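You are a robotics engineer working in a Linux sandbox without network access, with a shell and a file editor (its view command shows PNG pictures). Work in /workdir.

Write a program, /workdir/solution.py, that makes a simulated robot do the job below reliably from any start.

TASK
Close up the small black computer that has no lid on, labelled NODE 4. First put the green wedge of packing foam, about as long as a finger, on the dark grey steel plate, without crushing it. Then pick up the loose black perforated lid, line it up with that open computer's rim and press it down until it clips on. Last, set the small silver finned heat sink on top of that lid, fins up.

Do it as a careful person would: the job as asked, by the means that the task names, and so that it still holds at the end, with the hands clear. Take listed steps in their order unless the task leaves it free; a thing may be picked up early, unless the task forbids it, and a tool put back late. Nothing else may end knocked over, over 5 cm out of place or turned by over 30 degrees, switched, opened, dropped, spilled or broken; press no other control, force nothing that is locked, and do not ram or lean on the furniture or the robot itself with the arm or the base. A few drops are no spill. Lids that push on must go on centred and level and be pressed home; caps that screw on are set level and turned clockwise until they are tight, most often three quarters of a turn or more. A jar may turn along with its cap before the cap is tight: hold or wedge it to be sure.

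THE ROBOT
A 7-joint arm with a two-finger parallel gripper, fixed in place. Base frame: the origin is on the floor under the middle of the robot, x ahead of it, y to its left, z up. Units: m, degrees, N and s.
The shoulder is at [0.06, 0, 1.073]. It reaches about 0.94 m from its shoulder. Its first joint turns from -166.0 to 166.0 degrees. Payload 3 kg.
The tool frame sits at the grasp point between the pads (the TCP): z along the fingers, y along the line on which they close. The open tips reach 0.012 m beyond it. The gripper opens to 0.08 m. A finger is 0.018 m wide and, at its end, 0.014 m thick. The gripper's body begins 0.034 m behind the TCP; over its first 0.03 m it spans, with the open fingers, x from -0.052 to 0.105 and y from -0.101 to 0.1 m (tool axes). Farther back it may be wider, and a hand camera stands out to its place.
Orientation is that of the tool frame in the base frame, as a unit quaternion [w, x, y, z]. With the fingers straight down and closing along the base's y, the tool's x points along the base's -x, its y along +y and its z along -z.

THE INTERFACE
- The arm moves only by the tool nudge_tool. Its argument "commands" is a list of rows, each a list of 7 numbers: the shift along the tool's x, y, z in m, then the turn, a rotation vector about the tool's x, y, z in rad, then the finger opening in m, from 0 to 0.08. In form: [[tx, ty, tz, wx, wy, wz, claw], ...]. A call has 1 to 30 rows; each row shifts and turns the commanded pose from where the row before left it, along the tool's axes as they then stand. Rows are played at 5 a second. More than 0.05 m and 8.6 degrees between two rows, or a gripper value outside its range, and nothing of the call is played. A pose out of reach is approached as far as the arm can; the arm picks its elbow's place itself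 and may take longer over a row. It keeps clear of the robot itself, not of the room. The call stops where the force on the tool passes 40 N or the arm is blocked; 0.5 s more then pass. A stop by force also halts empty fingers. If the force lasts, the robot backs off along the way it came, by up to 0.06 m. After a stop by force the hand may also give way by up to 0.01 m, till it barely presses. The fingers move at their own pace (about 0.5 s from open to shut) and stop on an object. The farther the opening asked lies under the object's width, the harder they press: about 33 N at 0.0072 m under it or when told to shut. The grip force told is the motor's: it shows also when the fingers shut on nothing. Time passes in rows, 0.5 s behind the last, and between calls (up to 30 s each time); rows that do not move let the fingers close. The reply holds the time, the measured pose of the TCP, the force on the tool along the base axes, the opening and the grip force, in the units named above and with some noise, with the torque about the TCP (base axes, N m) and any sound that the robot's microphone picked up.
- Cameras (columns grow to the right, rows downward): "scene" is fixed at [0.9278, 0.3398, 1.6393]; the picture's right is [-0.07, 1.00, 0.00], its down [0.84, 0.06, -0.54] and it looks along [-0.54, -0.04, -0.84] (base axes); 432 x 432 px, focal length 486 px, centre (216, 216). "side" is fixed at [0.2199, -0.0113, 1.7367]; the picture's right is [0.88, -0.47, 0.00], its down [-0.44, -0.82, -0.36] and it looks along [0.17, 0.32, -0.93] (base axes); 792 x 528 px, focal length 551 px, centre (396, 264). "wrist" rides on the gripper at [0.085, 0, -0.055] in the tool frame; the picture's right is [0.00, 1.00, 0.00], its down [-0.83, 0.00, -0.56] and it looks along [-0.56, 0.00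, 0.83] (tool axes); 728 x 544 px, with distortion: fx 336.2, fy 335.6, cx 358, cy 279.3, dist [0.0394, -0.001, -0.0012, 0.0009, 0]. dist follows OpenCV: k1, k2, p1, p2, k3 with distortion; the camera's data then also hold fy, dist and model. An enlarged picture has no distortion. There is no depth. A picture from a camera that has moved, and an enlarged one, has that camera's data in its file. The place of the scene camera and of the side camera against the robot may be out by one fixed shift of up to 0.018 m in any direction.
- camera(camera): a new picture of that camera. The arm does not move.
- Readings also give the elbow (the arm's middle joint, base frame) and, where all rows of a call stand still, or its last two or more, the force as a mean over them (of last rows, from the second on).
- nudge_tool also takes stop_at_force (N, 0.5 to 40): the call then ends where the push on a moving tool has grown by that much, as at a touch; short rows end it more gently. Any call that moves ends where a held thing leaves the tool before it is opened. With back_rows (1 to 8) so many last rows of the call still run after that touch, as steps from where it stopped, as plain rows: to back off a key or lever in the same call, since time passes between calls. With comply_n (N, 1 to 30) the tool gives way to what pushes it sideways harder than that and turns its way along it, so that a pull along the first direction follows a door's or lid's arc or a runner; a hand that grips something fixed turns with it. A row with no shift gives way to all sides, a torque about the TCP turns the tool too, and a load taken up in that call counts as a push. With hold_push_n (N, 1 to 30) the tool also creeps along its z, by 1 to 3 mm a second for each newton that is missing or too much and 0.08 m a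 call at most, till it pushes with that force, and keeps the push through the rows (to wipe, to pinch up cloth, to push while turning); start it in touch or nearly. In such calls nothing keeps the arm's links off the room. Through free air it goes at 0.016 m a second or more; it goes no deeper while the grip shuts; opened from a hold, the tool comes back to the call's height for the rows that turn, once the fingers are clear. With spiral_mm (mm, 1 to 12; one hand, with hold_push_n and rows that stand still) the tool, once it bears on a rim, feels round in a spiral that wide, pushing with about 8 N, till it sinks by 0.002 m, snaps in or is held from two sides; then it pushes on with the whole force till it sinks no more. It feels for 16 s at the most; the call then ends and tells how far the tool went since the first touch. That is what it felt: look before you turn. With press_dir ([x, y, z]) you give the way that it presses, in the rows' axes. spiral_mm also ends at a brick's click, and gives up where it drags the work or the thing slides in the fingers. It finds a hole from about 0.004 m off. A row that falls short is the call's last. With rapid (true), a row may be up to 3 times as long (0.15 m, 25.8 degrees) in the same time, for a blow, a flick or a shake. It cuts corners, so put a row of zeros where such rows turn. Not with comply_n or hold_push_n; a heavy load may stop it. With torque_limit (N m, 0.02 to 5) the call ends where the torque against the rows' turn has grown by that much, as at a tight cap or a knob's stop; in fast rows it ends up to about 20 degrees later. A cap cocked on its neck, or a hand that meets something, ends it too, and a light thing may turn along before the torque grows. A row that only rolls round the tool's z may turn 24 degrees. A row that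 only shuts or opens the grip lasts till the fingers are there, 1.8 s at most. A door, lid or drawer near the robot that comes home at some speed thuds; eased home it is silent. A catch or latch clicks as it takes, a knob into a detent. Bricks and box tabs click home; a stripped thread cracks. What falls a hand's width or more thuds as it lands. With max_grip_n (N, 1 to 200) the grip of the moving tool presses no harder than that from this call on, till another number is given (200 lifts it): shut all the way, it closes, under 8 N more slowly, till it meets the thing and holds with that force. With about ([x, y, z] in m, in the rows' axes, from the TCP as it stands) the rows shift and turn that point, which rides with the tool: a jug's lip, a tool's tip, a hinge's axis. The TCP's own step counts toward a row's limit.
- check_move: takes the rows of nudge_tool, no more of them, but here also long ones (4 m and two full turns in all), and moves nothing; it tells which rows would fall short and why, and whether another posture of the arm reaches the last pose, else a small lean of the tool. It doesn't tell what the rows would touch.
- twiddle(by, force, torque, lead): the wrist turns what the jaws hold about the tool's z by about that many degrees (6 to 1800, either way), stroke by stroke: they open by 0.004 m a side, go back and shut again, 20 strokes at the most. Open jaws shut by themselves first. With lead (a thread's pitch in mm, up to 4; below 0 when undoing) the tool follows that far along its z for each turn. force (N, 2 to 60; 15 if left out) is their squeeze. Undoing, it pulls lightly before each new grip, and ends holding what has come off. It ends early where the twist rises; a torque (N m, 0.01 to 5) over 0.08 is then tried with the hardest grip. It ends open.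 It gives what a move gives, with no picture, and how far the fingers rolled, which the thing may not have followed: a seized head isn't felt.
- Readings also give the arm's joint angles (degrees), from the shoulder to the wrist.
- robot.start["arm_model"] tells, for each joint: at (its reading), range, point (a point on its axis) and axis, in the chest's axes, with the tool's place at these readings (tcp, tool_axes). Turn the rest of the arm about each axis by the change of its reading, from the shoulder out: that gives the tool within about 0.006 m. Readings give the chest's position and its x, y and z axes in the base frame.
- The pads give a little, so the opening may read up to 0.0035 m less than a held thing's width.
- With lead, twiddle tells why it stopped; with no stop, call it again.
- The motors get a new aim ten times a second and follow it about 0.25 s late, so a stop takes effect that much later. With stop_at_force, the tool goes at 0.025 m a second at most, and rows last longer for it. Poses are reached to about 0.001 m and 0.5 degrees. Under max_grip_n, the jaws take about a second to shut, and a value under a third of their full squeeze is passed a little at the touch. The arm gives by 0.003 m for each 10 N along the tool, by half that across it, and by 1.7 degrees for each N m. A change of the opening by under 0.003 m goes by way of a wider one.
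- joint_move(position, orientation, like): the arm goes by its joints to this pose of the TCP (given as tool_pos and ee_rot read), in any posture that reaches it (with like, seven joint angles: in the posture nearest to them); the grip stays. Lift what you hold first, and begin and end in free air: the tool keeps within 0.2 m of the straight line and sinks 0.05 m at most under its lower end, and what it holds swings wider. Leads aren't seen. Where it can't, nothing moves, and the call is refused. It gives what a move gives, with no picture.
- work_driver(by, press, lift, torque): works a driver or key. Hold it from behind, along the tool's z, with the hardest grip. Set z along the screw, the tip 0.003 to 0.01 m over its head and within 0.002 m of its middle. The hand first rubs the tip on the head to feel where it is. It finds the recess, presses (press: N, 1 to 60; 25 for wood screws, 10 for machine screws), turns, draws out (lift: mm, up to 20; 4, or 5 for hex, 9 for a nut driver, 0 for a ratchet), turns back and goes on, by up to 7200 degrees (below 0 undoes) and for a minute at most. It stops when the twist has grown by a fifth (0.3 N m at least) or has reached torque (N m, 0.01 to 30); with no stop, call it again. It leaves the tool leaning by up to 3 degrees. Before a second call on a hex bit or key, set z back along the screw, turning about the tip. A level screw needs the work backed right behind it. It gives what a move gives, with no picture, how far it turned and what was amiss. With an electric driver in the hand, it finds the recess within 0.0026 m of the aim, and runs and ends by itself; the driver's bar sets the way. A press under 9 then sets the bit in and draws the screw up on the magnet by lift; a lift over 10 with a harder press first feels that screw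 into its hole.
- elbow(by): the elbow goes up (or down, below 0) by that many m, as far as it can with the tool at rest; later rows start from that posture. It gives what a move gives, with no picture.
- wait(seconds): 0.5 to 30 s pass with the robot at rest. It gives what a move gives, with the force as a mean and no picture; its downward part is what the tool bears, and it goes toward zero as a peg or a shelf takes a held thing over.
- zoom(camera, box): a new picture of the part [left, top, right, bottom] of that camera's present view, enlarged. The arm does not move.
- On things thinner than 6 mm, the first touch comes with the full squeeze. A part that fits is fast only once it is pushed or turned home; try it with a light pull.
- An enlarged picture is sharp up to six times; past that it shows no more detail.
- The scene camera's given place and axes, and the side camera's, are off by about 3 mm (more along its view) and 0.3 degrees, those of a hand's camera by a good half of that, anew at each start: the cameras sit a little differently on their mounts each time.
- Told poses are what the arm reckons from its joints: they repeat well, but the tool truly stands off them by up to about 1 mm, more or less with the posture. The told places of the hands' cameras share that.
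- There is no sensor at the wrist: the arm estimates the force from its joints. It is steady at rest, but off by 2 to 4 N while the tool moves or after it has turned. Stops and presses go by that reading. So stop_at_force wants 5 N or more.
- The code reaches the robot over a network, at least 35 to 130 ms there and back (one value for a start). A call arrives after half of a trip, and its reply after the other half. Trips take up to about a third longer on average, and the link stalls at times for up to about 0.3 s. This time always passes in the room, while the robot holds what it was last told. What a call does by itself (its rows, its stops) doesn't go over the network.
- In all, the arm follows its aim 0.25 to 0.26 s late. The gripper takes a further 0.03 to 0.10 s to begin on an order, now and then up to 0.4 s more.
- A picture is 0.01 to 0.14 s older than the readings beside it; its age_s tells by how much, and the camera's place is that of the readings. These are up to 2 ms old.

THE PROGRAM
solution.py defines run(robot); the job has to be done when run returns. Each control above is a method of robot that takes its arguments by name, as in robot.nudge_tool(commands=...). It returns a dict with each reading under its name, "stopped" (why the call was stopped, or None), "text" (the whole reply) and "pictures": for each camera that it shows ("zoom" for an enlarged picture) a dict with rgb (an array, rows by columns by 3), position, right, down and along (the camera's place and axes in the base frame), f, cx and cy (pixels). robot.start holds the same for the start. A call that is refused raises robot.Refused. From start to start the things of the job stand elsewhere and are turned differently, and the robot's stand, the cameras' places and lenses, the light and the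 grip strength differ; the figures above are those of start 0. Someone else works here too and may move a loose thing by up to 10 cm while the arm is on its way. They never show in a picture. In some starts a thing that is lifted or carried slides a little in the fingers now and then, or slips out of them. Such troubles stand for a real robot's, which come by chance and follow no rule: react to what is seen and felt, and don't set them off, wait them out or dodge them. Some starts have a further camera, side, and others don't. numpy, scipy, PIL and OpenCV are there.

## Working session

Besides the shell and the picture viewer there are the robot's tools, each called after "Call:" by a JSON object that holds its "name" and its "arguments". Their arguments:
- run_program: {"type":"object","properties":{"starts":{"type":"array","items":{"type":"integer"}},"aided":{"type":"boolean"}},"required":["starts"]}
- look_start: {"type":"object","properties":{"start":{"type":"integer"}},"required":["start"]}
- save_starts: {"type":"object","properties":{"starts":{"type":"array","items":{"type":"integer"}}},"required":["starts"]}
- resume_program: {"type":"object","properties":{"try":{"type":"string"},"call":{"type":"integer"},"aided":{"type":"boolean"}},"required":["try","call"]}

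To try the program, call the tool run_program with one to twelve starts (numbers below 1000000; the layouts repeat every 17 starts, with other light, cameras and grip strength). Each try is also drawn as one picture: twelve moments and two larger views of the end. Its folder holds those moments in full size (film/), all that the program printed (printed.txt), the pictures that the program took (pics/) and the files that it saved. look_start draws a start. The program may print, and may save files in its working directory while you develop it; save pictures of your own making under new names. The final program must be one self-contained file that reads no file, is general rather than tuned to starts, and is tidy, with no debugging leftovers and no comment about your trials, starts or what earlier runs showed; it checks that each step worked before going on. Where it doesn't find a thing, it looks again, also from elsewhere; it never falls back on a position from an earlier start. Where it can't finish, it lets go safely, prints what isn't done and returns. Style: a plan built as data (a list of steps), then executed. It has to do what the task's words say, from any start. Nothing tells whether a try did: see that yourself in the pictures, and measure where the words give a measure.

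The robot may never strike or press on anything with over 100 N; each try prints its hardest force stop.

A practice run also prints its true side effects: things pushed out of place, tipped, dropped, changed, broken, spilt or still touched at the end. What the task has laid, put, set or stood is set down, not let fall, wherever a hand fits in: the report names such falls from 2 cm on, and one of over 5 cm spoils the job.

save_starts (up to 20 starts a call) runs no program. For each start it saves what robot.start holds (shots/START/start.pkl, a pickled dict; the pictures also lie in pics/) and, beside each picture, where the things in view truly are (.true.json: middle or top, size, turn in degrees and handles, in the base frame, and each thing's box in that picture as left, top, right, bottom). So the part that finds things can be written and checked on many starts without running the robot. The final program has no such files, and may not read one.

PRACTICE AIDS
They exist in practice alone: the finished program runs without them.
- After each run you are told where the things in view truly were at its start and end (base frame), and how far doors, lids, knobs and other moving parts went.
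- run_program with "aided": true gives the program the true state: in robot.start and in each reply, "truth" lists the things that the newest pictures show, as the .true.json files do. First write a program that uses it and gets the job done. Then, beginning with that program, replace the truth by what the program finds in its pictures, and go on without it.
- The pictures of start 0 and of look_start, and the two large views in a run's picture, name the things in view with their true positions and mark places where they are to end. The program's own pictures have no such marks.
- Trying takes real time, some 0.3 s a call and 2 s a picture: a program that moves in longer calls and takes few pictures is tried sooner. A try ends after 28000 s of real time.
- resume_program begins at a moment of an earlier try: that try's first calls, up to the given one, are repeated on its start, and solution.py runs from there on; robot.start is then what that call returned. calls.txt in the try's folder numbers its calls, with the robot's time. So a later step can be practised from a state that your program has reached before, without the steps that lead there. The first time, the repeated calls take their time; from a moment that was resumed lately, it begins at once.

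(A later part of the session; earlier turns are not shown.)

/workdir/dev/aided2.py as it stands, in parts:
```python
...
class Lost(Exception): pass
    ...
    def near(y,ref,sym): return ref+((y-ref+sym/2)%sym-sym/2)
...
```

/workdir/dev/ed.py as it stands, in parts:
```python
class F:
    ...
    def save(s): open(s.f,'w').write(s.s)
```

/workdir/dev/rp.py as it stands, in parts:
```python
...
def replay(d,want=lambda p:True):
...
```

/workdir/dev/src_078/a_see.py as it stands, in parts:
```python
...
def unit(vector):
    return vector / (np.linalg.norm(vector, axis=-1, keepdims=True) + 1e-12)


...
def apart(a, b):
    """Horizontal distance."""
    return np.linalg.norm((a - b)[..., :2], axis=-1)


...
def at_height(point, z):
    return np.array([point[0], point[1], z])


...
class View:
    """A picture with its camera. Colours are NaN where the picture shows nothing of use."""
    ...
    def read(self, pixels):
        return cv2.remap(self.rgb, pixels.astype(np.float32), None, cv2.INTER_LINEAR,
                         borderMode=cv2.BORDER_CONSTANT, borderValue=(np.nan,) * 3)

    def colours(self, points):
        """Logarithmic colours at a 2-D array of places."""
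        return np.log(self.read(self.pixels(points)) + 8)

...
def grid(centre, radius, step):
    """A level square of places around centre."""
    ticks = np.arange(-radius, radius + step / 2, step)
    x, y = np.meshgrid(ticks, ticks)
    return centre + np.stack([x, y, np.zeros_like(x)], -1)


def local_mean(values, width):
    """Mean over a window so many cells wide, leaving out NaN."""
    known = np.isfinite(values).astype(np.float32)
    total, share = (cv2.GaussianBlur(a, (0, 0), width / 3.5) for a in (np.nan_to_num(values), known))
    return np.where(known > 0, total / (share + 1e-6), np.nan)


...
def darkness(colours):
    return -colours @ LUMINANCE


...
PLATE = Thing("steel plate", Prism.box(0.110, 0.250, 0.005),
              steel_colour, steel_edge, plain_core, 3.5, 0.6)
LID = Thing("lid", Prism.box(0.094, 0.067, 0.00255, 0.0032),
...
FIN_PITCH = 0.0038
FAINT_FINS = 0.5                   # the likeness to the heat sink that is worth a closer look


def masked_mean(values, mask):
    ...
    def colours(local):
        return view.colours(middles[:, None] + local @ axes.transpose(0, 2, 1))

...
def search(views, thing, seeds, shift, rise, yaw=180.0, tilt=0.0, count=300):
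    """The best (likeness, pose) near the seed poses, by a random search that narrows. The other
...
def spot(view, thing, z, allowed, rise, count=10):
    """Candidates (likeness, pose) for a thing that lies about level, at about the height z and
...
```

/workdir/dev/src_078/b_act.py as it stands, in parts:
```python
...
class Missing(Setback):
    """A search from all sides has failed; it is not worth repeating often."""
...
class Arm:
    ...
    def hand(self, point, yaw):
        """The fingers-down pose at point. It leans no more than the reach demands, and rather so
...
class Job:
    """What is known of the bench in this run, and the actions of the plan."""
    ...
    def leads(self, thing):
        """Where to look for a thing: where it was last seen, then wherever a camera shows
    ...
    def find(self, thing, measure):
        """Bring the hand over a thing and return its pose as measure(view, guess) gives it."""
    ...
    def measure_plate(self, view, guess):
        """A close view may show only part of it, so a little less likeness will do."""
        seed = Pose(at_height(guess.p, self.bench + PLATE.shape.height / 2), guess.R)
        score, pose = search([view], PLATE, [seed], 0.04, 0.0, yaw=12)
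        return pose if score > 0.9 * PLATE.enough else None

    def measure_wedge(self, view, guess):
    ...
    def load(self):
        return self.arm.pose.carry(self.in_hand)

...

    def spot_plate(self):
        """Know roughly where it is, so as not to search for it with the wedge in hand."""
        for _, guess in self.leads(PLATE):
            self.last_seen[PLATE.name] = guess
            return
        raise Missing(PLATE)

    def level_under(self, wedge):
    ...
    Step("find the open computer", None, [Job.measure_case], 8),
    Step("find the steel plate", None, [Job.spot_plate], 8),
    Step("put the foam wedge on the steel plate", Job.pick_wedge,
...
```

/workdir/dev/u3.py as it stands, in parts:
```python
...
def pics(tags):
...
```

```bash
cd /workdir/dev && cat rp.py && cat > ps.py <<'EOF'
from rp import *
import warnings; warnings.simplefilter('ignore')
def one(d):
    s=pickle.load(open(d+'/start.pkl','rb')); T={}
    for f in glob.glob(d+'/pics/*.true.json'):
        t=json.load(open(f)); t=t['things'] if isinstance(t,dict) else t
        for x in t: T.setdefault(x['name'],x)
    n=int(os.path.basename(d))
    P=np.array(T['steel plate']['centre']) if 'steel plate' in T else None
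    W=np.array(T['foam wedge']['centre'])
    sh=np.array(s['chest position'])+(0.06,0,0)
    def ok(p):
        r=apart(p,sh); return (0.2<r)&(r<0.9)&(p[...,0]>-0.15)&(apart(p,W)>0.2)
    out=[]
    for c in ('scene','side'):
        if c in s['pictures']:
            F=spot(View(s['pictures'][c]),PLATE,0.7825,ok,0.0)
            tr=[f[0] for f in F if P is not None and apart(f[1].p,P)<0.06]; fa=[f[0] for f in F if P is None or apart(f[1].p,P)>=0.06]
            out.append((max(tr,default=0),max(fa,default=0)))
    return n,out
if __name__=='__main__':
    from multiprocessing import Pool
    with Pool(2) as Q: R=Q.map(one,sorted(glob.glob('/workdir/shots/*')))
    for l in range(17): print(l,' | '.join(' '.join('%.2f/%.2f'%x for x in o) for n,o in R if n%17==l))
EOF
python3 ps.py; cd ..; python3 - <<'EOF'
import glob,json,numpy as np
for f in sorted(glob.glob('runs/0[4-7]*/pics.json')):
    out=[]
    for p in json.load(open(f)):
        if not p['S'] or not ('find' in p['tag'] or 'measure_case' in p['tag']) or 'sightings' in p['tag']: continue
        d=min(np.hypot(p['p'][0]-v[0],p['p'][1]-v[1]) for v in p['S'].values())
        if d>0.2: out.append('%s(%.2f,%.2f,%.2f)'%(p['tag'][0],*p['p']))
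    if out: print(f.split('/')[1],*dict.fromkeys(out))
EOF
```

```text
import sys,time,pickle,json,glob,os,types; sys.path[:0]=['/workdir/dev']
exec(compile(open('/workdir/src/a_see.py').read()+open('/workdir/src/b_act.py').read(),'sol','exec'))
from util import load
from PIL import Image
np.set_printoptions(precision=2,suppress=True,linewidth=200)
def replay(d,want=lambda p:True):
    d=glob.glob('/workdir/runs/'+d)[0]; P=json.load(open(d+'/pics.json'))
    F=[f for f in sorted(glob.glob(d+'/pics/*.png'),key=lambda f:(int(os.path.basename(f).split('_')[0]),f)) if not os.path.basename(f).startswith('000')]
    F=F[len(F)-len(P)-1:]
    for p,f in zip(P,F):
        p['file']=f; p['tool']=tool=Pose(np.array(p['p']),np.array(p['R'])); p['S']={k:np.array(x) for k,x in p['S'].items()}; p['cam']=f.split('_')[-1][:-4]; p['run']=os.path.basename(d)
        if not want(p): continue
        v=View(load(f),tool.R@p['lens'] if p['cam']=='wrist' else 0).balance(p.get('cast',0) if p['cam']=='wrist' else 0)
        if p['cam']=='wrist':
            for s in (1,-1): v.hide(tool.place([[x*hx,s*(p['w']/2+y),z] for x in (1,-1) for hx,ys,z in ((0.0105,(-0.001,0.015),0.0135),(0.012,(-0.001,0.03),-0.036)) for y in ys]))
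        yield p,v
def job_of(d):
    J=pickle.load(open(glob.glob('/workdir/runs/'+d)[0]+'/job.pkl','rb')); j=Job.__new__(Job); j.bench=J['bench']; j.case=Pose(*J['case']); j.middle=J['middle']
    j.mat=Mat.__new__(Mat); j.mat.outline=J['mat']; j.arm=Arm.__new__(Arm); j.arm.shoulder=np.array([.06,0,1.073]); j.arm.holding=None; j.last_seen={}; return j
def draw(v,p,items,c=None,size=(480,360),gamma=0.8):
    im=(255*(load(p['file'])['rgb']/255.)**gamma).astype(np.uint8)
    for th,q in items:
        if q is None: continue
        V=q.place(th.shape.vertices); n=len(V)//2
        for W,col in ((V[n:],(0,128,255)),(V[:n],(255,0,0))): cv2.polylines(im,[np.round(v.pixels(W)*8).astype(np.int32)],True,col,1,cv2.LINE_AA,3)
    if c is None: im=cv2.resize(im,size,interpolation=cv2.INTER_AREA)
    else: im=cv2.getRectSubPix(im,size,tuple(v.pixels(c)))
    cv2.putText(im,'%s #%d'%(p['run'],p['n']),(3,12),0,0.45,(0,255,255)); return im
def sheet(tiles,n,f='a'):
    tiles=tiles+[tiles[0]*0]*(-len(tiles)%n); Image.fromarray(np.vstack([np.hstack(tiles[i:i+n]) for i in range(0,len(tiles),n)])).save('/workdir/pics/%s.png'%f)
def job_trim(r):
    j=job_of(r); d='/workdir/runs/'+r; P=json.load(open(d+'/pics.json')); j.case=Pose(*map(np.array,[p for p in P if p.get('case')][0]['case'])); way=j.front()
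    b=np.maximum((j.mat.outline-j.case.p[:2])@way[:2]-0.076,0); j.mat.outline=cv2.convexHull(np.float32(j.mat.outline-np.outer(b,way[:2])))[:,0]; return j
def job_remat(r):
    j=job_trim(r); it=replay(r); wide=None
    for p,v in it:
        if 'measure_case' not in p['tag']:
            if wide is not None: break
            continue
        if p['cam']!='wrist': wide=v; W=[]
        elif wide is not None: W.append(v)
    g=min(spot(wide,CASE,j.bench+0.035,j.arm.can_reach,0.0),key=lambda e:apart(e[1].p,j.case.p))[1]
    j.mat=Mat(wide,g,j.case.p); j.mat.trim(W[-2],j.case,j.front()); return j
0 0.99/0.47 1.00/0.30 | 1.00/0.44 1.00/0.21 | 1.00/0.48 1.00/0.44 | 1.00/0.71 0.79/0.42 | 1.00/0.53 0.73/0.43 | 1.00/0.52 0.85/0.45
1 1.00/0.62 0.99/0.42 | 0.97/0.51 0.00/0.44 | 1.00/0.70 0.91/0.42 | 1.00/0.48 0.51/0.41 | 1.00/0.41 1.00/0.55 | 1.00/0.54 1.00/0.46
2 0.92/0.57 0.94/0.42 | 0.93/0.44 0.95/0.47 | 0.93/0.57 0.94/0.40 | 0.94/0.44 0.96/0.41 | 1.00/0.53 0.79/0.47 | 0.90/0.39 1.00/0.51
3 0.97/0.36 1.00/0.26 | 1.00/0.41 1.00/0.48 | 1.00/0.65 1.00/0.49 | 1.00/0.60 0.78/0.45 | 1.00/0.71 1.00/0.32
4 1.00/0.43 1.00/0.46 | 1.00/0.65 1.00/0.42 | 1.00/0.46 0.99/0.40 | 0.99/0.74 1.00/0.39 | 1.00/0.59 1.00/0.28
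5 0.99/0.77 1.00/0.21 | 1.00/0.43 1.00/0.35 | 1.00/0.57 1.00/0.45 | 0.99/0.70 1.00/0.35 | 1.00/0.40 1.00/0.40
6 1.00/0.70 1.00/0.46 | 0.98/0.50 0.99/0.29 | 0.98/0.64 1.00/0.44 | 0.99/0.41 1.00/0.45 | 1.00/0.52 0.94/0.43
7 1.00/0.42 0.95/0.57 | 0.92/0.46 1.00/0.37 | 0.96/0.50 0.94/0.48 | 0.94/0.68 0.91/0.32 | 0.95/0.48 1.00/0.27
8 1.00/0.46 0.66/0.40 | 1.00/0.58 0.44/0.41 | 1.00/0.40 0.69/0.46 | 0.85/0.52 1.00/0.39 | 0.94/0.46 1.00/0.39
9 1.00/0.64 1.00/0.45 | 1.00/0.54 1.00/0.56 | 1.00/0.58 1.00/0.40 | 1.00/0.58 1.00/0.42
10 1.00/0.62 0.86/0.45 | 1.00/0.46 1.00/0.39 | 1.00/0.68 0.71/0.41 | 1.00/0.55 1.00/0.43
11 1.00/0.49 1.00/0.47 | 1.00/0.41 0.98/0.43 | 1.00/0.58 1.00/0.46 | 1.00/0.59 1.00/0.38
12 0.96/0.47 0.93/0.44 | 1.00/0.62 0.80/0.44 | 1.00/0.47 0.96/0.53 | 0.97/0.64 0.98/0.47
13 1.00/0.85 1.00/0.48 | 0.94/0.35 0.99/0.45 | 0.93/0.68 1.00/0.42 | 0.97/0.78 0.60/0.42
14 0.99/0.44 1.00/0.45 | 1.00/0.38 1.00/0.19 | 1.00/0.43 1.00/0.30 | 0.98/0.46 1.00/0.53
15 0.98/0.38 0.89/0.50 | 0.97/0.49 1.00/0.40 | 1.00/0.75 0.98/0.43 | 0.89/0.65 1.00/0.51
16 1.00/0.61 0.67/0.39 | 1.00/0.40 1.00/0.43 | 0.99/0.73 1.00/0.35 | 1.00/0.58 1.00/0.50
043_start205 pick_lid(0.19,0.49,0.88) pick_lid(0.19,0.49,0.90)
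044_start229 pick_sink(0.46,-0.26,0.88) pick_sink(0.46,-0.26,0.89)
046_start401 pick_lid(0.14,-0.55,0.88) pick_lid(0.14,-0.55,0.89) pick_lid(0.19,-0.49,0.88) pick_lid(0.18,-0.49,0.90) pick_lid(0.14,-0.56,0.88) pick_lid(0.14,-0.56,0.89) pick_lid(0.18,-0.49,0.88) pick_lid(0.15,-0.54,0.88) pick_lid(0.15,-0.54,0.89) pick_lid(0.19,-0.48,0.88) pick_lid(0.19,-0.48,0.90) pick_lid(0.15,-0.54,0.90) pick_lid(0.19,-0.48,0.89)
046_start402 pick_sink(0.40,-0.27,0.88) pick_sink(0.40,-0.27,0.90) pick_sink(0.39,-0.27,0.88) pick_sink(0.39,-0.27,0.90) pick_sink(0.39,-0.27,0.89) pick_sink(0.40,-0.27,0.89)
046_start403 pick_sink(0.23,0.31,0.88) pick_sink(0.23,0.31,0.90) pick_sink(0.77,0.50,0.88) pick_sink(0.77,0.50,0.90) pick_sink(0.78,0.50,0.88) pick_sink(0.78,0.50,0.90) pick_sink(-0.17,0.63,0.88) pick_sink(-0.17,0.63,0.90)
046_start405 pick_sink(0.33,0.25,0.88) pick_sink(0.33,0.25,0.89) pick_sink(0.27,0.33,0.88) pick_sink(0.27,0.33,0.89) pick_sink(0.33,0.24,0.89)
047_start411 pick_sink(0.32,0.41,0.88) pick_sink(0.32,0.41,0.89)
053_start423 pick_sink(0.80,-0.20,0.88) pick_sink(0.80,-0.20,0.89)
```

```bash
cd /workdir/dev && python3 - <<'EOF'
from ed import F
F('a_see.py').r('''              steel_colour, steel_edge, plain_core, 3.5, 0.6)''','''              steel_colour, steel_edge, plain_core, 3.5, 0.8)''').r('''FAINT_FINS = 0.5                   # the likeness to the heat sink that is worth a closer look
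''','''FAINT_FINS = 0.5                   # the likeness to the heat sink that is worth a closer look
PART_OF_PLATE = 0.54               # the likeness that will do in a view too close to show all of it
''').save()
F('b_act.py').r('''        """A close view may show only part of it, so a little less likeness will do."""
''','''        """A close view may not show its ends, so it is taken to be far from the guess only where
        that clearly suits the view better."""
''').r('''        score, pose = search([view], PLATE, [seed], 0.04, 0.0, yaw=12)
        return pose if score > 0.9 * PLATE.enough else None
''','''        near, far = (search([view], PLATE, [seed], shift, 0.0, yaw=12) for shift in (0.008, 0.04))
        score, pose = far if far[0] > near[0] + 0.06 else near
        return pose if score > PART_OF_PLATE else None
''').r('''    def spot_plate(self):
        """Know roughly where it is, so as not to search for it with the wedge in hand."""
        for _, guess in self.leads(PLATE):
            self.last_seen[PLATE.name] = guess
            return
        raise Missing(PLATE)
''','''    def find_plate(self):
        """Make sure where it is, so as not to search for it with the wedge in hand."""
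        self.find(PLATE, self.measure_plate)
''').r('[Job.spot_plate]','[Job.find_plate]').save()
EOF
cat > sab_noside.py <<'EOF'
_i2 = Job.__init__
def _i3(s, r): _i2(s, r); s.cameras = ['scene']
Job.__init__ = _i3
EOF
cd .. && ./build.sh dev/sab_noside.py
```

```text
1607 solution.py
```

Call:
{"name": "run_program", "arguments": {"starts": [702,706,621,623,730,735,736,737,738,739], "aided": true}}

```text
start 702: the program ran to its end; ended at 154 s after 113 calls; force stops 0; side effects: none; picture: runs/079_start702/film.png
truly, at the start (base frame, m): foam wedge middle [0.796, 0.14, 0.835], turned -91.0 degrees; steel plate middle [0.528, -0.33, 0.782], turned 46.0 degrees; studded computer middle [0.81, 0.133, 0.817], turned 87.0 degrees; heat sink middle [0.436, 0.379, 0.785], turned -73.0 degrees; black computer lid middle [0.53, 0.1, 0.782], turned -90.0 degrees
truly, at the end (base frame, m): foam wedge middle [0.535, -0.324, 0.794], turned -126.0 degrees; steel plate middle [0.528, -0.33, 0.782], turned 46.0 degrees; studded computer middle [0.81, 0.132, 0.817], turned 87.0 degrees; heat sink middle [0.811, 0.129, 0.838], turned -3.0 degrees; black computer lid middle [0.81, 0.132, 0.831], turned -93.0 degrees; router power plug middle [0.773, 0.21, 0.813], turned -92.0 degrees; mini router middle [0.811, 0.227, 0.817], turned -92.0 degrees
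truly, parts that move: node 2 cooling fan turns from 0 (shut) to 360 (open) degrees: -0 at the start, -0 to -0 on the way, -0 at the end; node 4 power button slides from 0 (shut) to 1 (open) mm: -0 at the start, -0 to -0 on the way, -0 at the end; router reset button slides from 0 (shut) to 1 (open) mm: -0 at the start, -0 to -0 on the way, -0 at the end; node 3 power button slides from 0 (shut) to 1 (open) mm: -0 at the start, -0 to -0 on the way, -0 at the end
Done: the wedge is on the plate, the lid is clipped on and the heat sink stands on it.
clock 151.1 calls 111 bench 0.7780 lens [ 1.9232  1.48   -4.2419]

start 706: the program ran to its end; ended at 334 s after 233 calls; force stops 0; side effects: none; picture: runs/079_start706/film.png
truly, at the start (base frame, m): foam wedge middle [0.803, -0.252, 0.835], turned -136.0 degrees; steel plate middle [0.423, -0.208, 0.782], turned -110.0 degrees; studded computer middle [0.808, -0.267, 0.817], turned 42.0 degrees; heat sink middle [0.854, 0.146, 0.785], turned -64.0 degrees; black computer lid middle [0.587, -0.092, 0.782], turned -135.0 degrees
truly, at the end (base frame, m): foam wedge middle [0.431, -0.209, 0.794], turned -172.0 degrees; steel plate middle [0.419, -0.207, 0.782], turned -109.0 degrees; studded computer middle [0.809, -0.266, 0.817], turned 42.0 degrees; heat sink middle [0.809, -0.267, 0.838], turned -48.0 degrees; black computer lid middle [0.809, -0.266, 0.831], turned -138.0 degrees
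truly, parts that move: node 2 cooling fan turns from 0 (shut) to 360 (open) degrees: -0 at the start, -0 to -0 on the way, -0 at the end; node 3 power button slides from 0 (shut) to 1 (open) mm: -0 at the start, -0 to -0 on the way, -0 at the end; node 4 power button slides from 0 (shut) to 1 (open) mm: -0 at the start, -0 to -0 on the way, -0 at the end; router reset button slides from 0 (shut) to 1 (open) mm: -0 at the start, -0 to -0 on the way, -0 at the end
  SB 27 the fingers lost their hold on the foam wedge
  SB 73 the fingers lost their hold on the lid
  SB 89 the lid lay where the fingers could not get round it
  SB 102 the lid lay where the fingers could not get round it
  SB 116 the lid lay where the fingers could not get round it
Done: the wedge is on the plate, the lid is clipped on and the heat sink stands on it.
clock 330.5 calls 231 bench 0.7795 lens [ 2.1251  0.2849 -4.211 ]

start 621: the program ran to its end; ended at 177 s after 111 calls; force stops 0; side effects: none; picture: runs/079_start621/film.png
truly, at the start (base frame, m): foam wedge middle [0.803, -0.252, 0.835], turned -136.0 degrees; steel plate middle [0.423, -0.208, 0.782], turned -110.0 degrees; studded computer middle [0.808, -0.267, 0.817], turned 42.0 degrees; heat sink middle [0.854, 0.146, 0.785], turned -64.0 degrees; black computer lid middle [0.587, -0.092, 0.782], turned -135.0 degrees; router power plug middle [0.836, -0.186, 0.813], turned -137.0 degrees; adapter lead plug middle [0.811, -0.321, 0.813], turned 42.0 degrees; mini router middle [0.875, -0.201, 0.817], turned -137.0 degrees
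truly, at the end (base frame, m): foam wedge middle [0.43, -0.21, 0.794], turned -172.0 degrees; steel plate middle [0.423, -0.208, 0.782], turned -110.0 degrees; studded computer middle [0.809, -0.267, 0.817], turned 42.0 degrees; heat sink middle [0.811, -0.267, 0.838], turned -48.0 degrees; black computer lid middle [0.809, -0.267, 0.831], turned -138.0 degrees
truly, parts that move: node 2 cooling fan turns from 0 (shut) to 360 (open) degrees: -0 at the start, -0 to -0 on the way, -0 at the end; node 4 power button slides from 0 (shut) to 1 (open) mm: -0 at the start, -0 to -0 on the way, -0 at the end; router reset button slides from 0 (shut) to 1 (open) mm: -0 at the start, -0 to -0 on the way, -0 at the end; node 3 power button slides from 0 (shut) to 1 (open) mm: -0 at the start, -0 to -0 on the way, -0 at the end
  SB 29 the fingers lost their hold on the foam wedge
Done: the wedge is on the plate, the lid is clipped on and the heat sink stands on it.
clock 173.9 calls 109 bench 0.7809 lens [ 0.0257  0.5332 -2.2165]

start 623: the program ran to its end; ended at 159 s after 101 calls; force stops 0; side effects: none; picture: runs/079_start623/film.png
truly, at the start (base frame, m): foam wedge middle [0.39, -0.696, 0.835], turned 179.0 degrees; steel plate middle [-0.004, -0.581, 0.782], turned -158.0 degrees; studded computer middle [0.383, -0.71, 0.817], turned -3.0 degrees; heat sink middle [0.282, -0.487, 0.785], turned 47.0 degrees; black computer lid middle [0.35, -0.43, 0.782], turned 180.0 degrees; router power plug middle [0.459, -0.672, 0.813], turned 178.0 degrees; router reset button middle [0.446, -0.718, 0.819], slid to -0.0 (shut 0.0, open 0.001); mini router middle [0.477, -0.711, 0.817], turned 178.0 degrees
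truly, at the end (base frame, m): foam wedge middle [-0.002, -0.588, 0.794], turned 142.0 degrees; steel plate middle [-0.004, -0.581, 0.782], turned -158.0 degrees; studded computer middle [0.382, -0.711, 0.817], turned -2.0 degrees; heat sink middle [0.381, -0.71, 0.838], turned 87.0 degrees; black computer lid middle [0.382, -0.711, 0.831], turned 177.0 degrees; foam crumb middle [0.202, -0.588, 0.781], turned 131.0 degrees; router power plug middle [0.46, -0.673, 0.813], turned 178.0 degrees
truly, parts that move: router reset button slides from 0 (shut) to 1 (open) mm: -0 at the start, -0 to -0 on the way, -0 at the end; node 4 power button slides from 0 (shut) to 1 (open) mm: -0 at the start, -0 to -0 on the way, -0 at the end; node 2 cooling fan turns from 0 (shut) to 360 (open) degrees: -0 at the start, -0 to -0 on the way, -0 at the end; node 3 power button slides from 0 (shut) to 1 (open) mm: -0 at the start, -0 to -0 on the way, -0 at the end; test key slides from 0 (shut) to 2 (open) mm: -0 at the start, -0 to -0 on the way, -0 at the end
Done: the wedge is on the plate, the lid is clipped on and the heat sink stands on it.
clock 156.0 calls 99 bench 0.7809 lens [-0.5904  0.6806 -2.6548]

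start 730: the program ran to its end; ended at 149 s after 97 calls; force stops 0; side effects: none; picture: runs/079_start730/film.png
truly, at the start (base frame, m): foam wedge middle [0.535, 0.591, 0.835], turned -46.0 degrees; steel plate middle [0.542, 0.123, 0.782], turned 42.0 degrees; studded computer middle [0.55, 0.596, 0.817], turned 132.0 degrees; heat sink middle [0.173, 0.393, 0.785], turned -114.0 degrees; black computer lid middle [0.375, 0.375, 0.782], turned -45.0 degrees
truly, at the end (base frame, m): foam wedge middle [0.555, 0.117, 0.794], turned -170.0 degrees; steel plate middle [0.542, 0.123, 0.782], turned 42.0 degrees; studded computer middle [0.551, 0.597, 0.817], turned 132.0 degrees; heat sink middle [0.549, 0.599, 0.838], turned -138.0 degrees; black computer lid middle [0.55, 0.596, 0.83], turned -48.0 degrees; router power plug middle [0.469, 0.624, 0.813], turned -47.0 degrees; mini router middle [0.484, 0.664, 0.817], turned -47.0 degrees
truly, parts that move: node 2 cooling fan turns from 0 (shut) to 360 (open) degrees: -0 at the start, -0 to -0 on the way, -0 at the end; router reset button slides from 0 (shut) to 1 (open) mm: -0 at the start, -0 to -0 on the way, -0 at the end; node 4 power button slides from 0 (shut) to 1 (open) mm: -0 at the start, -0 to -0 on the way, -0 at the end; node 3 power button slides from 0 (shut) to 1 (open) mm: -0 at the start, -0 to -0 on the way, -0 at the end
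Done: the wedge is on the plate, the lid is clipped on and the heat sink stands on it.
clock 146.4 calls 95 bench 0.7850 lens [-0.4599 -0.5209  0.8551]

start 735: the program ran to its end; ended at 151 s after 91 calls; force stops 0; side effects: none; picture: runs/079_start735/film.png
truly, at the start (base frame, m): foam wedge middle [0.535, 0.591, 0.835], turned -46.0 degrees; steel plate middle [0.684, 0.171, 0.782], turned -30.0 degrees; studded computer middle [0.55, 0.596, 0.817], turned 132.0 degrees; heat sink middle [0.255, 0.701, 0.785], turned 111.0 degrees; black computer lid middle [0.375, 0.375, 0.782], turned -45.0 degrees
truly, at the end (base frame, m): foam wedge middle [0.687, 0.179, 0.794], turned -81.0 degrees; steel plate middle [0.684, 0.171, 0.782], turned -30.0 degrees; studded computer middle [0.552, 0.598, 0.817], turned 132.0 degrees; heat sink middle [0.554, 0.595, 0.838], turned -136.0 degrees; black computer lid middle [0.551, 0.597, 0.83], turned -48.0 degrees; router power plug middle [0.469, 0.624, 0.813], turned -47.0 degrees; mini router middle [0.484, 0.664, 0.817], turned -47.0 degrees
truly, parts that move: node 4 power button slides from 0 (shut) to 1 (open) mm: -0 at the start, -0 to -0 on the way, -0 at the end; node 3 power button slides from 0 (shut) to 1 (open) mm: -0 at the start, -0 to -0 on the way, -0 at the end; node 2 cooling fan turns from 0 (shut) to 360 (open) degrees: -0 at the start, -0 to -0 on the way, -0 at the end; router reset button slides from 0 (shut) to 1 (open) mm: -0 at the start, -0 to -0 on the way, -0 at the end
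Done: the wedge is on the plate, the lid is clipped on and the heat sink stands on it.
clock 148.7 calls 89 bench 0.7796 lens [-0.3385 -0.6728 -0.016 ]

start 736: the program ran to its end; ended at 140 s after 91 calls; force stops 0; side effects: none; picture: runs/079_start736/film.png
truly, at the start (base frame, m): foam wedge middle [0.796, 0.14, 0.835], turned -91.0 degrees; steel plate middle [0.528, -0.33, 0.782], turned 46.0 degrees; studded computer middle [0.81, 0.133, 0.817], turned 87.0 degrees; heat sink middle [0.436, 0.379, 0.785], turned -73.0 degrees; black computer lid middle [0.53, 0.1, 0.782], turned -90.0 degrees
truly, at the end (base frame, m): foam wedge middle [0.534, -0.325, 0.794], turned -126.0 degrees; steel plate middle [0.528, -0.33, 0.782], turned 46.0 degrees; studded computer middle [0.812, 0.133, 0.817], turned 87.0 degrees; heat sink middle [0.813, 0.131, 0.838], turned -2.0 degrees; black computer lid middle [0.812, 0.133, 0.831], turned -93.0 degrees; router power plug middle [0.773, 0.21, 0.813], turned -92.0 degrees; mini router middle [0.812, 0.227, 0.817], turned -92.0 degrees
truly, parts that move: node 2 cooling fan turns from 0 (shut) to 360 (open) degrees: -0 at the start, -0 to -0 on the way, -0 at the end; power strip switch turns from -11 (shut) to 11 (open) degrees: -11 at the start, -11 to -11 on the way, -11 at the end; node 4 power button slides from 0 (shut) to 1 (open) mm: -0 at the start, -0 to -0 on the way, -0 at the end; router reset button slides from 0 (shut) to 1 (open) mm: -0 at the start, -0 to -0 on the way, -0 at the end; node 3 power button slides from 0 (shut) to 1 (open) mm: -0 at the start, -0 to -0 on the way, -0 at the end
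Done: the wedge is on the plate, the lid is clipped on and the heat sink stands on it.
clock 137.1 calls 89 bench 0.7805 lens [ 0.1683  0.6062 -4.4792]

start 737: the program ran to its end; ended at 138 s after 90 calls; force stops 0; side effects: none; picture: runs/079_start737/film.png
truly, at the start (base frame, m): foam wedge middle [0.696, 0.34, 0.835], turned -91.0 degrees; steel plate middle [0.335, 0.125, 0.782], turned 120.0 degrees; studded computer middle [0.71, 0.333, 0.817], turned 87.0 degrees; heat sink middle [0.584, 0.537, 0.785], turned -51.0 degrees; black computer lid middle [0.43, 0.3, 0.782], turned -90.0 degrees
truly, at the end (base frame, m): foam wedge middle [0.341, 0.122, 0.794], turned 172.0 degrees; steel plate middle [0.335, 0.125, 0.782], turned 120.0 degrees; studded computer middle [0.712, 0.334, 0.817], turned 87.0 degrees; heat sink middle [0.712, 0.328, 0.838], turned -4.0 degrees; black computer lid middle [0.712, 0.334, 0.831], turned -93.0 degrees; router power plug middle [0.673, 0.41, 0.813], turned -92.0 degrees; mini router middle [0.712, 0.427, 0.817], turned -92.0 degrees; adapter lead plug middle [0.753, 0.297, 0.813], turned 87.0 degrees; node 3 power button middle [0.701, 0.468, 0.82], slid to -0.0 (shut 0.0, open 0.001)
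truly, parts that move: node 4 power button slides from 0 (shut) to 1 (open) mm: -0 at the start, -0 to -0 on the way, -0 at the end; router reset button slides from 0 (shut) to 1 (open) mm: -0 at the start, -0 to -0 on the way, -0 at the end; node 3 power button slides from 0 (shut) to 1 (open) mm: -0 at the start, -0 to -0 on the way, -0 at the end; node 2 cooling fan turns from 0 (shut) to 360 (open) degrees: -0 at the start, -0 to -0 on the way, -0 at the end
Done: the wedge is on the plate, the lid is clipped on and the heat sink stands on it.
clock 134.7 calls 88 bench 0.7779 lens [-1.0913  1.5211  1.2891]

start 738: the program ran to its end; ended at 163 s after 106 calls; force stops 0; side effects: none; picture: runs/079_start738/film.png
truly, at the start (base frame, m): foam wedge middle [0.21, 0.746, 0.835], turned -1.0 degrees; steel plate middle [0.532, 0.355, 0.782], turned 153.0 degrees; studded computer middle [0.217, 0.76, 0.817], turned 177.0 degrees; heat sink middle [0.177, 0.368, 0.785], turned -17.0 degrees; black computer lid middle [0.25, 0.48, 0.782], turned 0.0 degrees
truly, at the end (base frame, m): foam wedge middle [0.527, 0.364, 0.794], turned -34.0 degrees; steel plate middle [0.532, 0.355, 0.782], turned 153.0 degrees; studded computer middle [0.217, 0.761, 0.817], turned 177.0 degrees; heat sink middle [0.218, 0.762, 0.838], turned 87.0 degrees; black computer lid middle [0.217, 0.761, 0.831], turned -3.0 degrees; router power plug middle [0.14, 0.723, 0.813], turned -2.0 degrees; mini router middle [0.123, 0.761, 0.817], turned -2.0 degrees
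truly, parts that move: node 3 power button slides from 0 (shut) to 1 (open) mm: -0 at the start, -0 to -0 on the way, -0 at the end; node 2 cooling fan turns from 0 (shut) to 360 (open) degrees: -0 at the start, -0 to -0 on the way, -0 at the end; node 4 power button slides from 0 (shut) to 1 (open) mm: -0 at the start, -0 to -0 on the way, -0 at the end; router reset button slides from 0 (shut) to 1 (open) mm: -0 at the start, -0 to -0 on the way, -0 at the end
  SB 47 the fingers lost their hold on the lid
Done: the wedge is on the plate, the lid is clipped on and the heat sink stands on it.
clock 160.5 calls 104 bench 0.7816 lens [ 0.2123  1.8801 -1.1456]

start 739: the program ran to its end; ended at 243 s after 142 calls; force stops 0; side effects: none; picture: runs/079_start739/film.png
truly, at the start (base frame, m): foam wedge middle [0.39, -0.696, 0.835], turned 179.0 degrees; steel plate middle [0.151, -0.26, 0.782], turned -87.0 degrees; studded computer middle [0.383, -0.71, 0.817], turned -3.0 degrees; heat sink middle [0.289, -0.546, 0.785], turned -177.0 degrees; black computer lid middle [0.35, -0.43, 0.782], turned 180.0 degrees
truly, at the end (base frame, m): foam wedge middle [0.145, -0.263, 0.794], turned 76.0 degrees; steel plate middle [0.151, -0.26, 0.782], turned -87.0 degrees; studded computer middle [0.383, -0.711, 0.817], turned -2.0 degrees; heat sink middle [0.38, -0.71, 0.838], turned -92.0 degrees; black computer lid middle [0.383, -0.711, 0.831], turned 177.0 degrees; foam crumb middle [0.202, -0.588, 0.781], turned 131.0 degrees; router power plug middle [0.459, -0.673, 0.813], turned 178.0 degrees
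truly, parts that move: node 2 cooling fan turns from 0 (shut) to 360 (open) degrees: -0 at the start, -0 to -0 on the way, -0 at the end; node 4 power button slides from 0 (shut) to 1 (open) mm: -0 at the start, -0 to -0 on the way, -0 at the end; router reset button slides from 0 (shut) to 1 (open) mm: -0 at the start, -0 to -0 on the way, -0 at the end; node 3 power button slides from 0 (shut) to 1 (open) mm: -0 at the start, -0 to -0 on the way, -0 at the end
  SB 52 the fingers lost their hold on the lid
  SB 68 the lid lay where the fingers could not get round it
  SB 82 the lid lay where the fingers could not get round it
Done: the wedge is on the plate, the lid is clipped on and the heat sink stands on it.
clock 240.3 calls 140 bench 0.7809 lens [ 0.0876  2.2328 -0.3293]
```

```bash
cd /workdir && cp -r src dev/src_079; grep -h "surface_height" runs/0[4-7]*/log.txt | awk '{print $3}' | tr -d '[,' | sort | uniq -c | awk '{printf "%s:%s ", $2,$1}'; echo; grep -H surface_height runs/07*_start730/log.txt; python3 - <<'EOF'
import glob,re,numpy as np,collections
T=[];S=[]
for f in sorted(glob.glob('runs/0[5-7]*/log.txt')):
    L=open(f).read().split('\n'); sec=''
    for i,l in enumerate(L):
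        if l.startswith('=='): sec=l
        if "'max_grip_n': 200" in l:
            z=eval(re.search(r'(\[[-0-9., ]+\]) F',l).group(1))[2]; w=float(re.search(r' w ([0-9.]+)',L[i+1]).group(1))
            if sec=='== pick_lid' and z<0.81 and w>0.06: T.append(round(z*2000)/2)
            if sec=='== pick_sink' and z<0.81 and w>0.02: S.append(round(z*2000)/2)
print(sorted(collections.Counter(T).items())); print(sorted(collections.Counter(S).items()))
EOF
cd dev; python3 - <<'EOF'
from rp import *
tiles=[]
for r in ('074_start730','078_start730','079_start730'):
    P=[p for p,v in replay(r)]; lens=P[5]['lens']
    V=[View(load(p['file']),p['tool'].R@lens) for p in P[:2]]
    c=(P[0]['tool'].p+P[1]['tool'].p)/2; c=c+0.035*unit((c-(0.06,0,0))*(1,1,0))
    def ag(z):
        places = grid(at_height(c, z), 0.15, 0.0015)
        a, b = (np.clip(np.nan_to_num(s - local_mean(s, 12)), -0.1, 0.1) for s in [darkness(v.colours(places)) for v in V])
        return (a * b).sum() / np.sqrt((a * a).sum() * (b * b).sum() + 1e-9)
    print(r,[ '%.3f'%ag(z) for z in np.arange(0.774,0.7901,0.002)], [json.load(open(p['file'][:-4]+'.json')).get('age_s') for p in P[:2]])
EOF
head -8 ../runs/079_start730/log.txt | cut -c1-200;  head -8 ../runs/078_start730/log.txt | cut -c1-200
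```

```text
0.7771:1 0.7775:1 0.7779:2 0.7780:4 0.7785:1 0.7789:1 0.7790:4 0.7792:1 0.7794:3 0.7795:11 0.7796:3 0.7798:1 0.7799:3 0.7800:4 0.7801:5 0.7804:5 0.7805:12 0.7806:3 0.7808:1 0.7809:5 0.7810:11 0.7811:2 0.7814:3 0.7815:4 0.7816:3 0.7819:4 0.7820:1 0.7821:1 0.7823:1 0.7825:2 0.7850:1 
runs/074_start730/log.txt:surface_height -> [0.7805, 0.9297] t1.1
runs/078_start730/log.txt:surface_height -> [0.7815, 0.8539] t0.9
runs/079_start730/log.txt:surface_height -> [0.7850, 0.7855] t1.1
[(792.0, 27), (792.5, 44), (793.0, 7)]
[(791.5, 1), (792.0, 1), (792.5, 3), (793.0, 2), (793.5, 2), (794.0, 6), (794.5, 7), (795.0, 11), (795.5, 10), (796.0, 6), (797.0, 4), (797.5, 1), (800.0, 1)]
074_start730 ['0.758', '0.839', '0.899', '0.929', '0.917', '0.860', '0.775', '0.676', '0.577'] [0.107, 0.104]
078_start730 ['0.645', '0.727', '0.796', '0.841', '0.850', '0.817', '0.753', '0.676', '0.595'] [0.111, 0.084]
079_start730 ['0.444', '0.533', '0.619', '0.695', '0.755', '0.786', '0.779', '0.739', '0.685'] [0.087, 0.084]
start W=[0.535, 0.591, 0.835, -46.0, 13.0] C=[0.55, 0.596, 0.817, 132.0, 0.0] L=[0.375, 0.375, 0.782, -45.0, 0.0] H=[0.173, 0.393, 0.785, -114.0, 0.0] P=[0.542, 0.123, 0.782, 42.0, 0.0]
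== measure_bench
  #1 2.6 nudge 10  [0.3343, 0.3569, 1.109] F [-1.5, 1.3, -1.0] w 0.08 0.0 q [75, -20, -21, 133, -8, 66, -3]   
  #2 camera {'camera': 'wrist'}
  #3 4.5 nudge 6  [0.21, 0.4234, 1.1099] F [1.9, -1.3, -1.0] w 0.08 0.0 q [82, -19, -11, 133, -4, 66, 12]   
  #4 camera {'camera': 'wrist'}
surface_height -> [0.7850, 0.7855] t1.1
== measure_case
start W=[0.535, 0.591, 0.835, -46.0, 13.0] C=[0.55, 0.596, 0.817, 132.0, 0.0] L=[0.375, 0.375, 0.782, -45.0, 0.0] H=[0.173, 0.393, 0.785, -114.0, 0.0] P=[0.542, 0.123, 0.782, 42.0, 0.0]
== measure_bench
  #1 2.6 nudge 10  [0.3344, 0.3565, 1.1091] F [-1.6, 1.6, -0.8] w 0.08 0.0 q [75, -20, -20, 133, -8, 66, -3]   
  #2 camera {'camera': 'wrist'}
  #3 4.5 nudge 6  [0.2091, 0.4242, 1.1094] F [2.3, -1.2, -0.9] w 0.08 0.1 q [82, -19, -10, 133, -4, 66, 12]   
  #4 camera {'camera': 'wrist'}
surface_height -> [0.7815, 0.8539] t0.9
== measure_case
```

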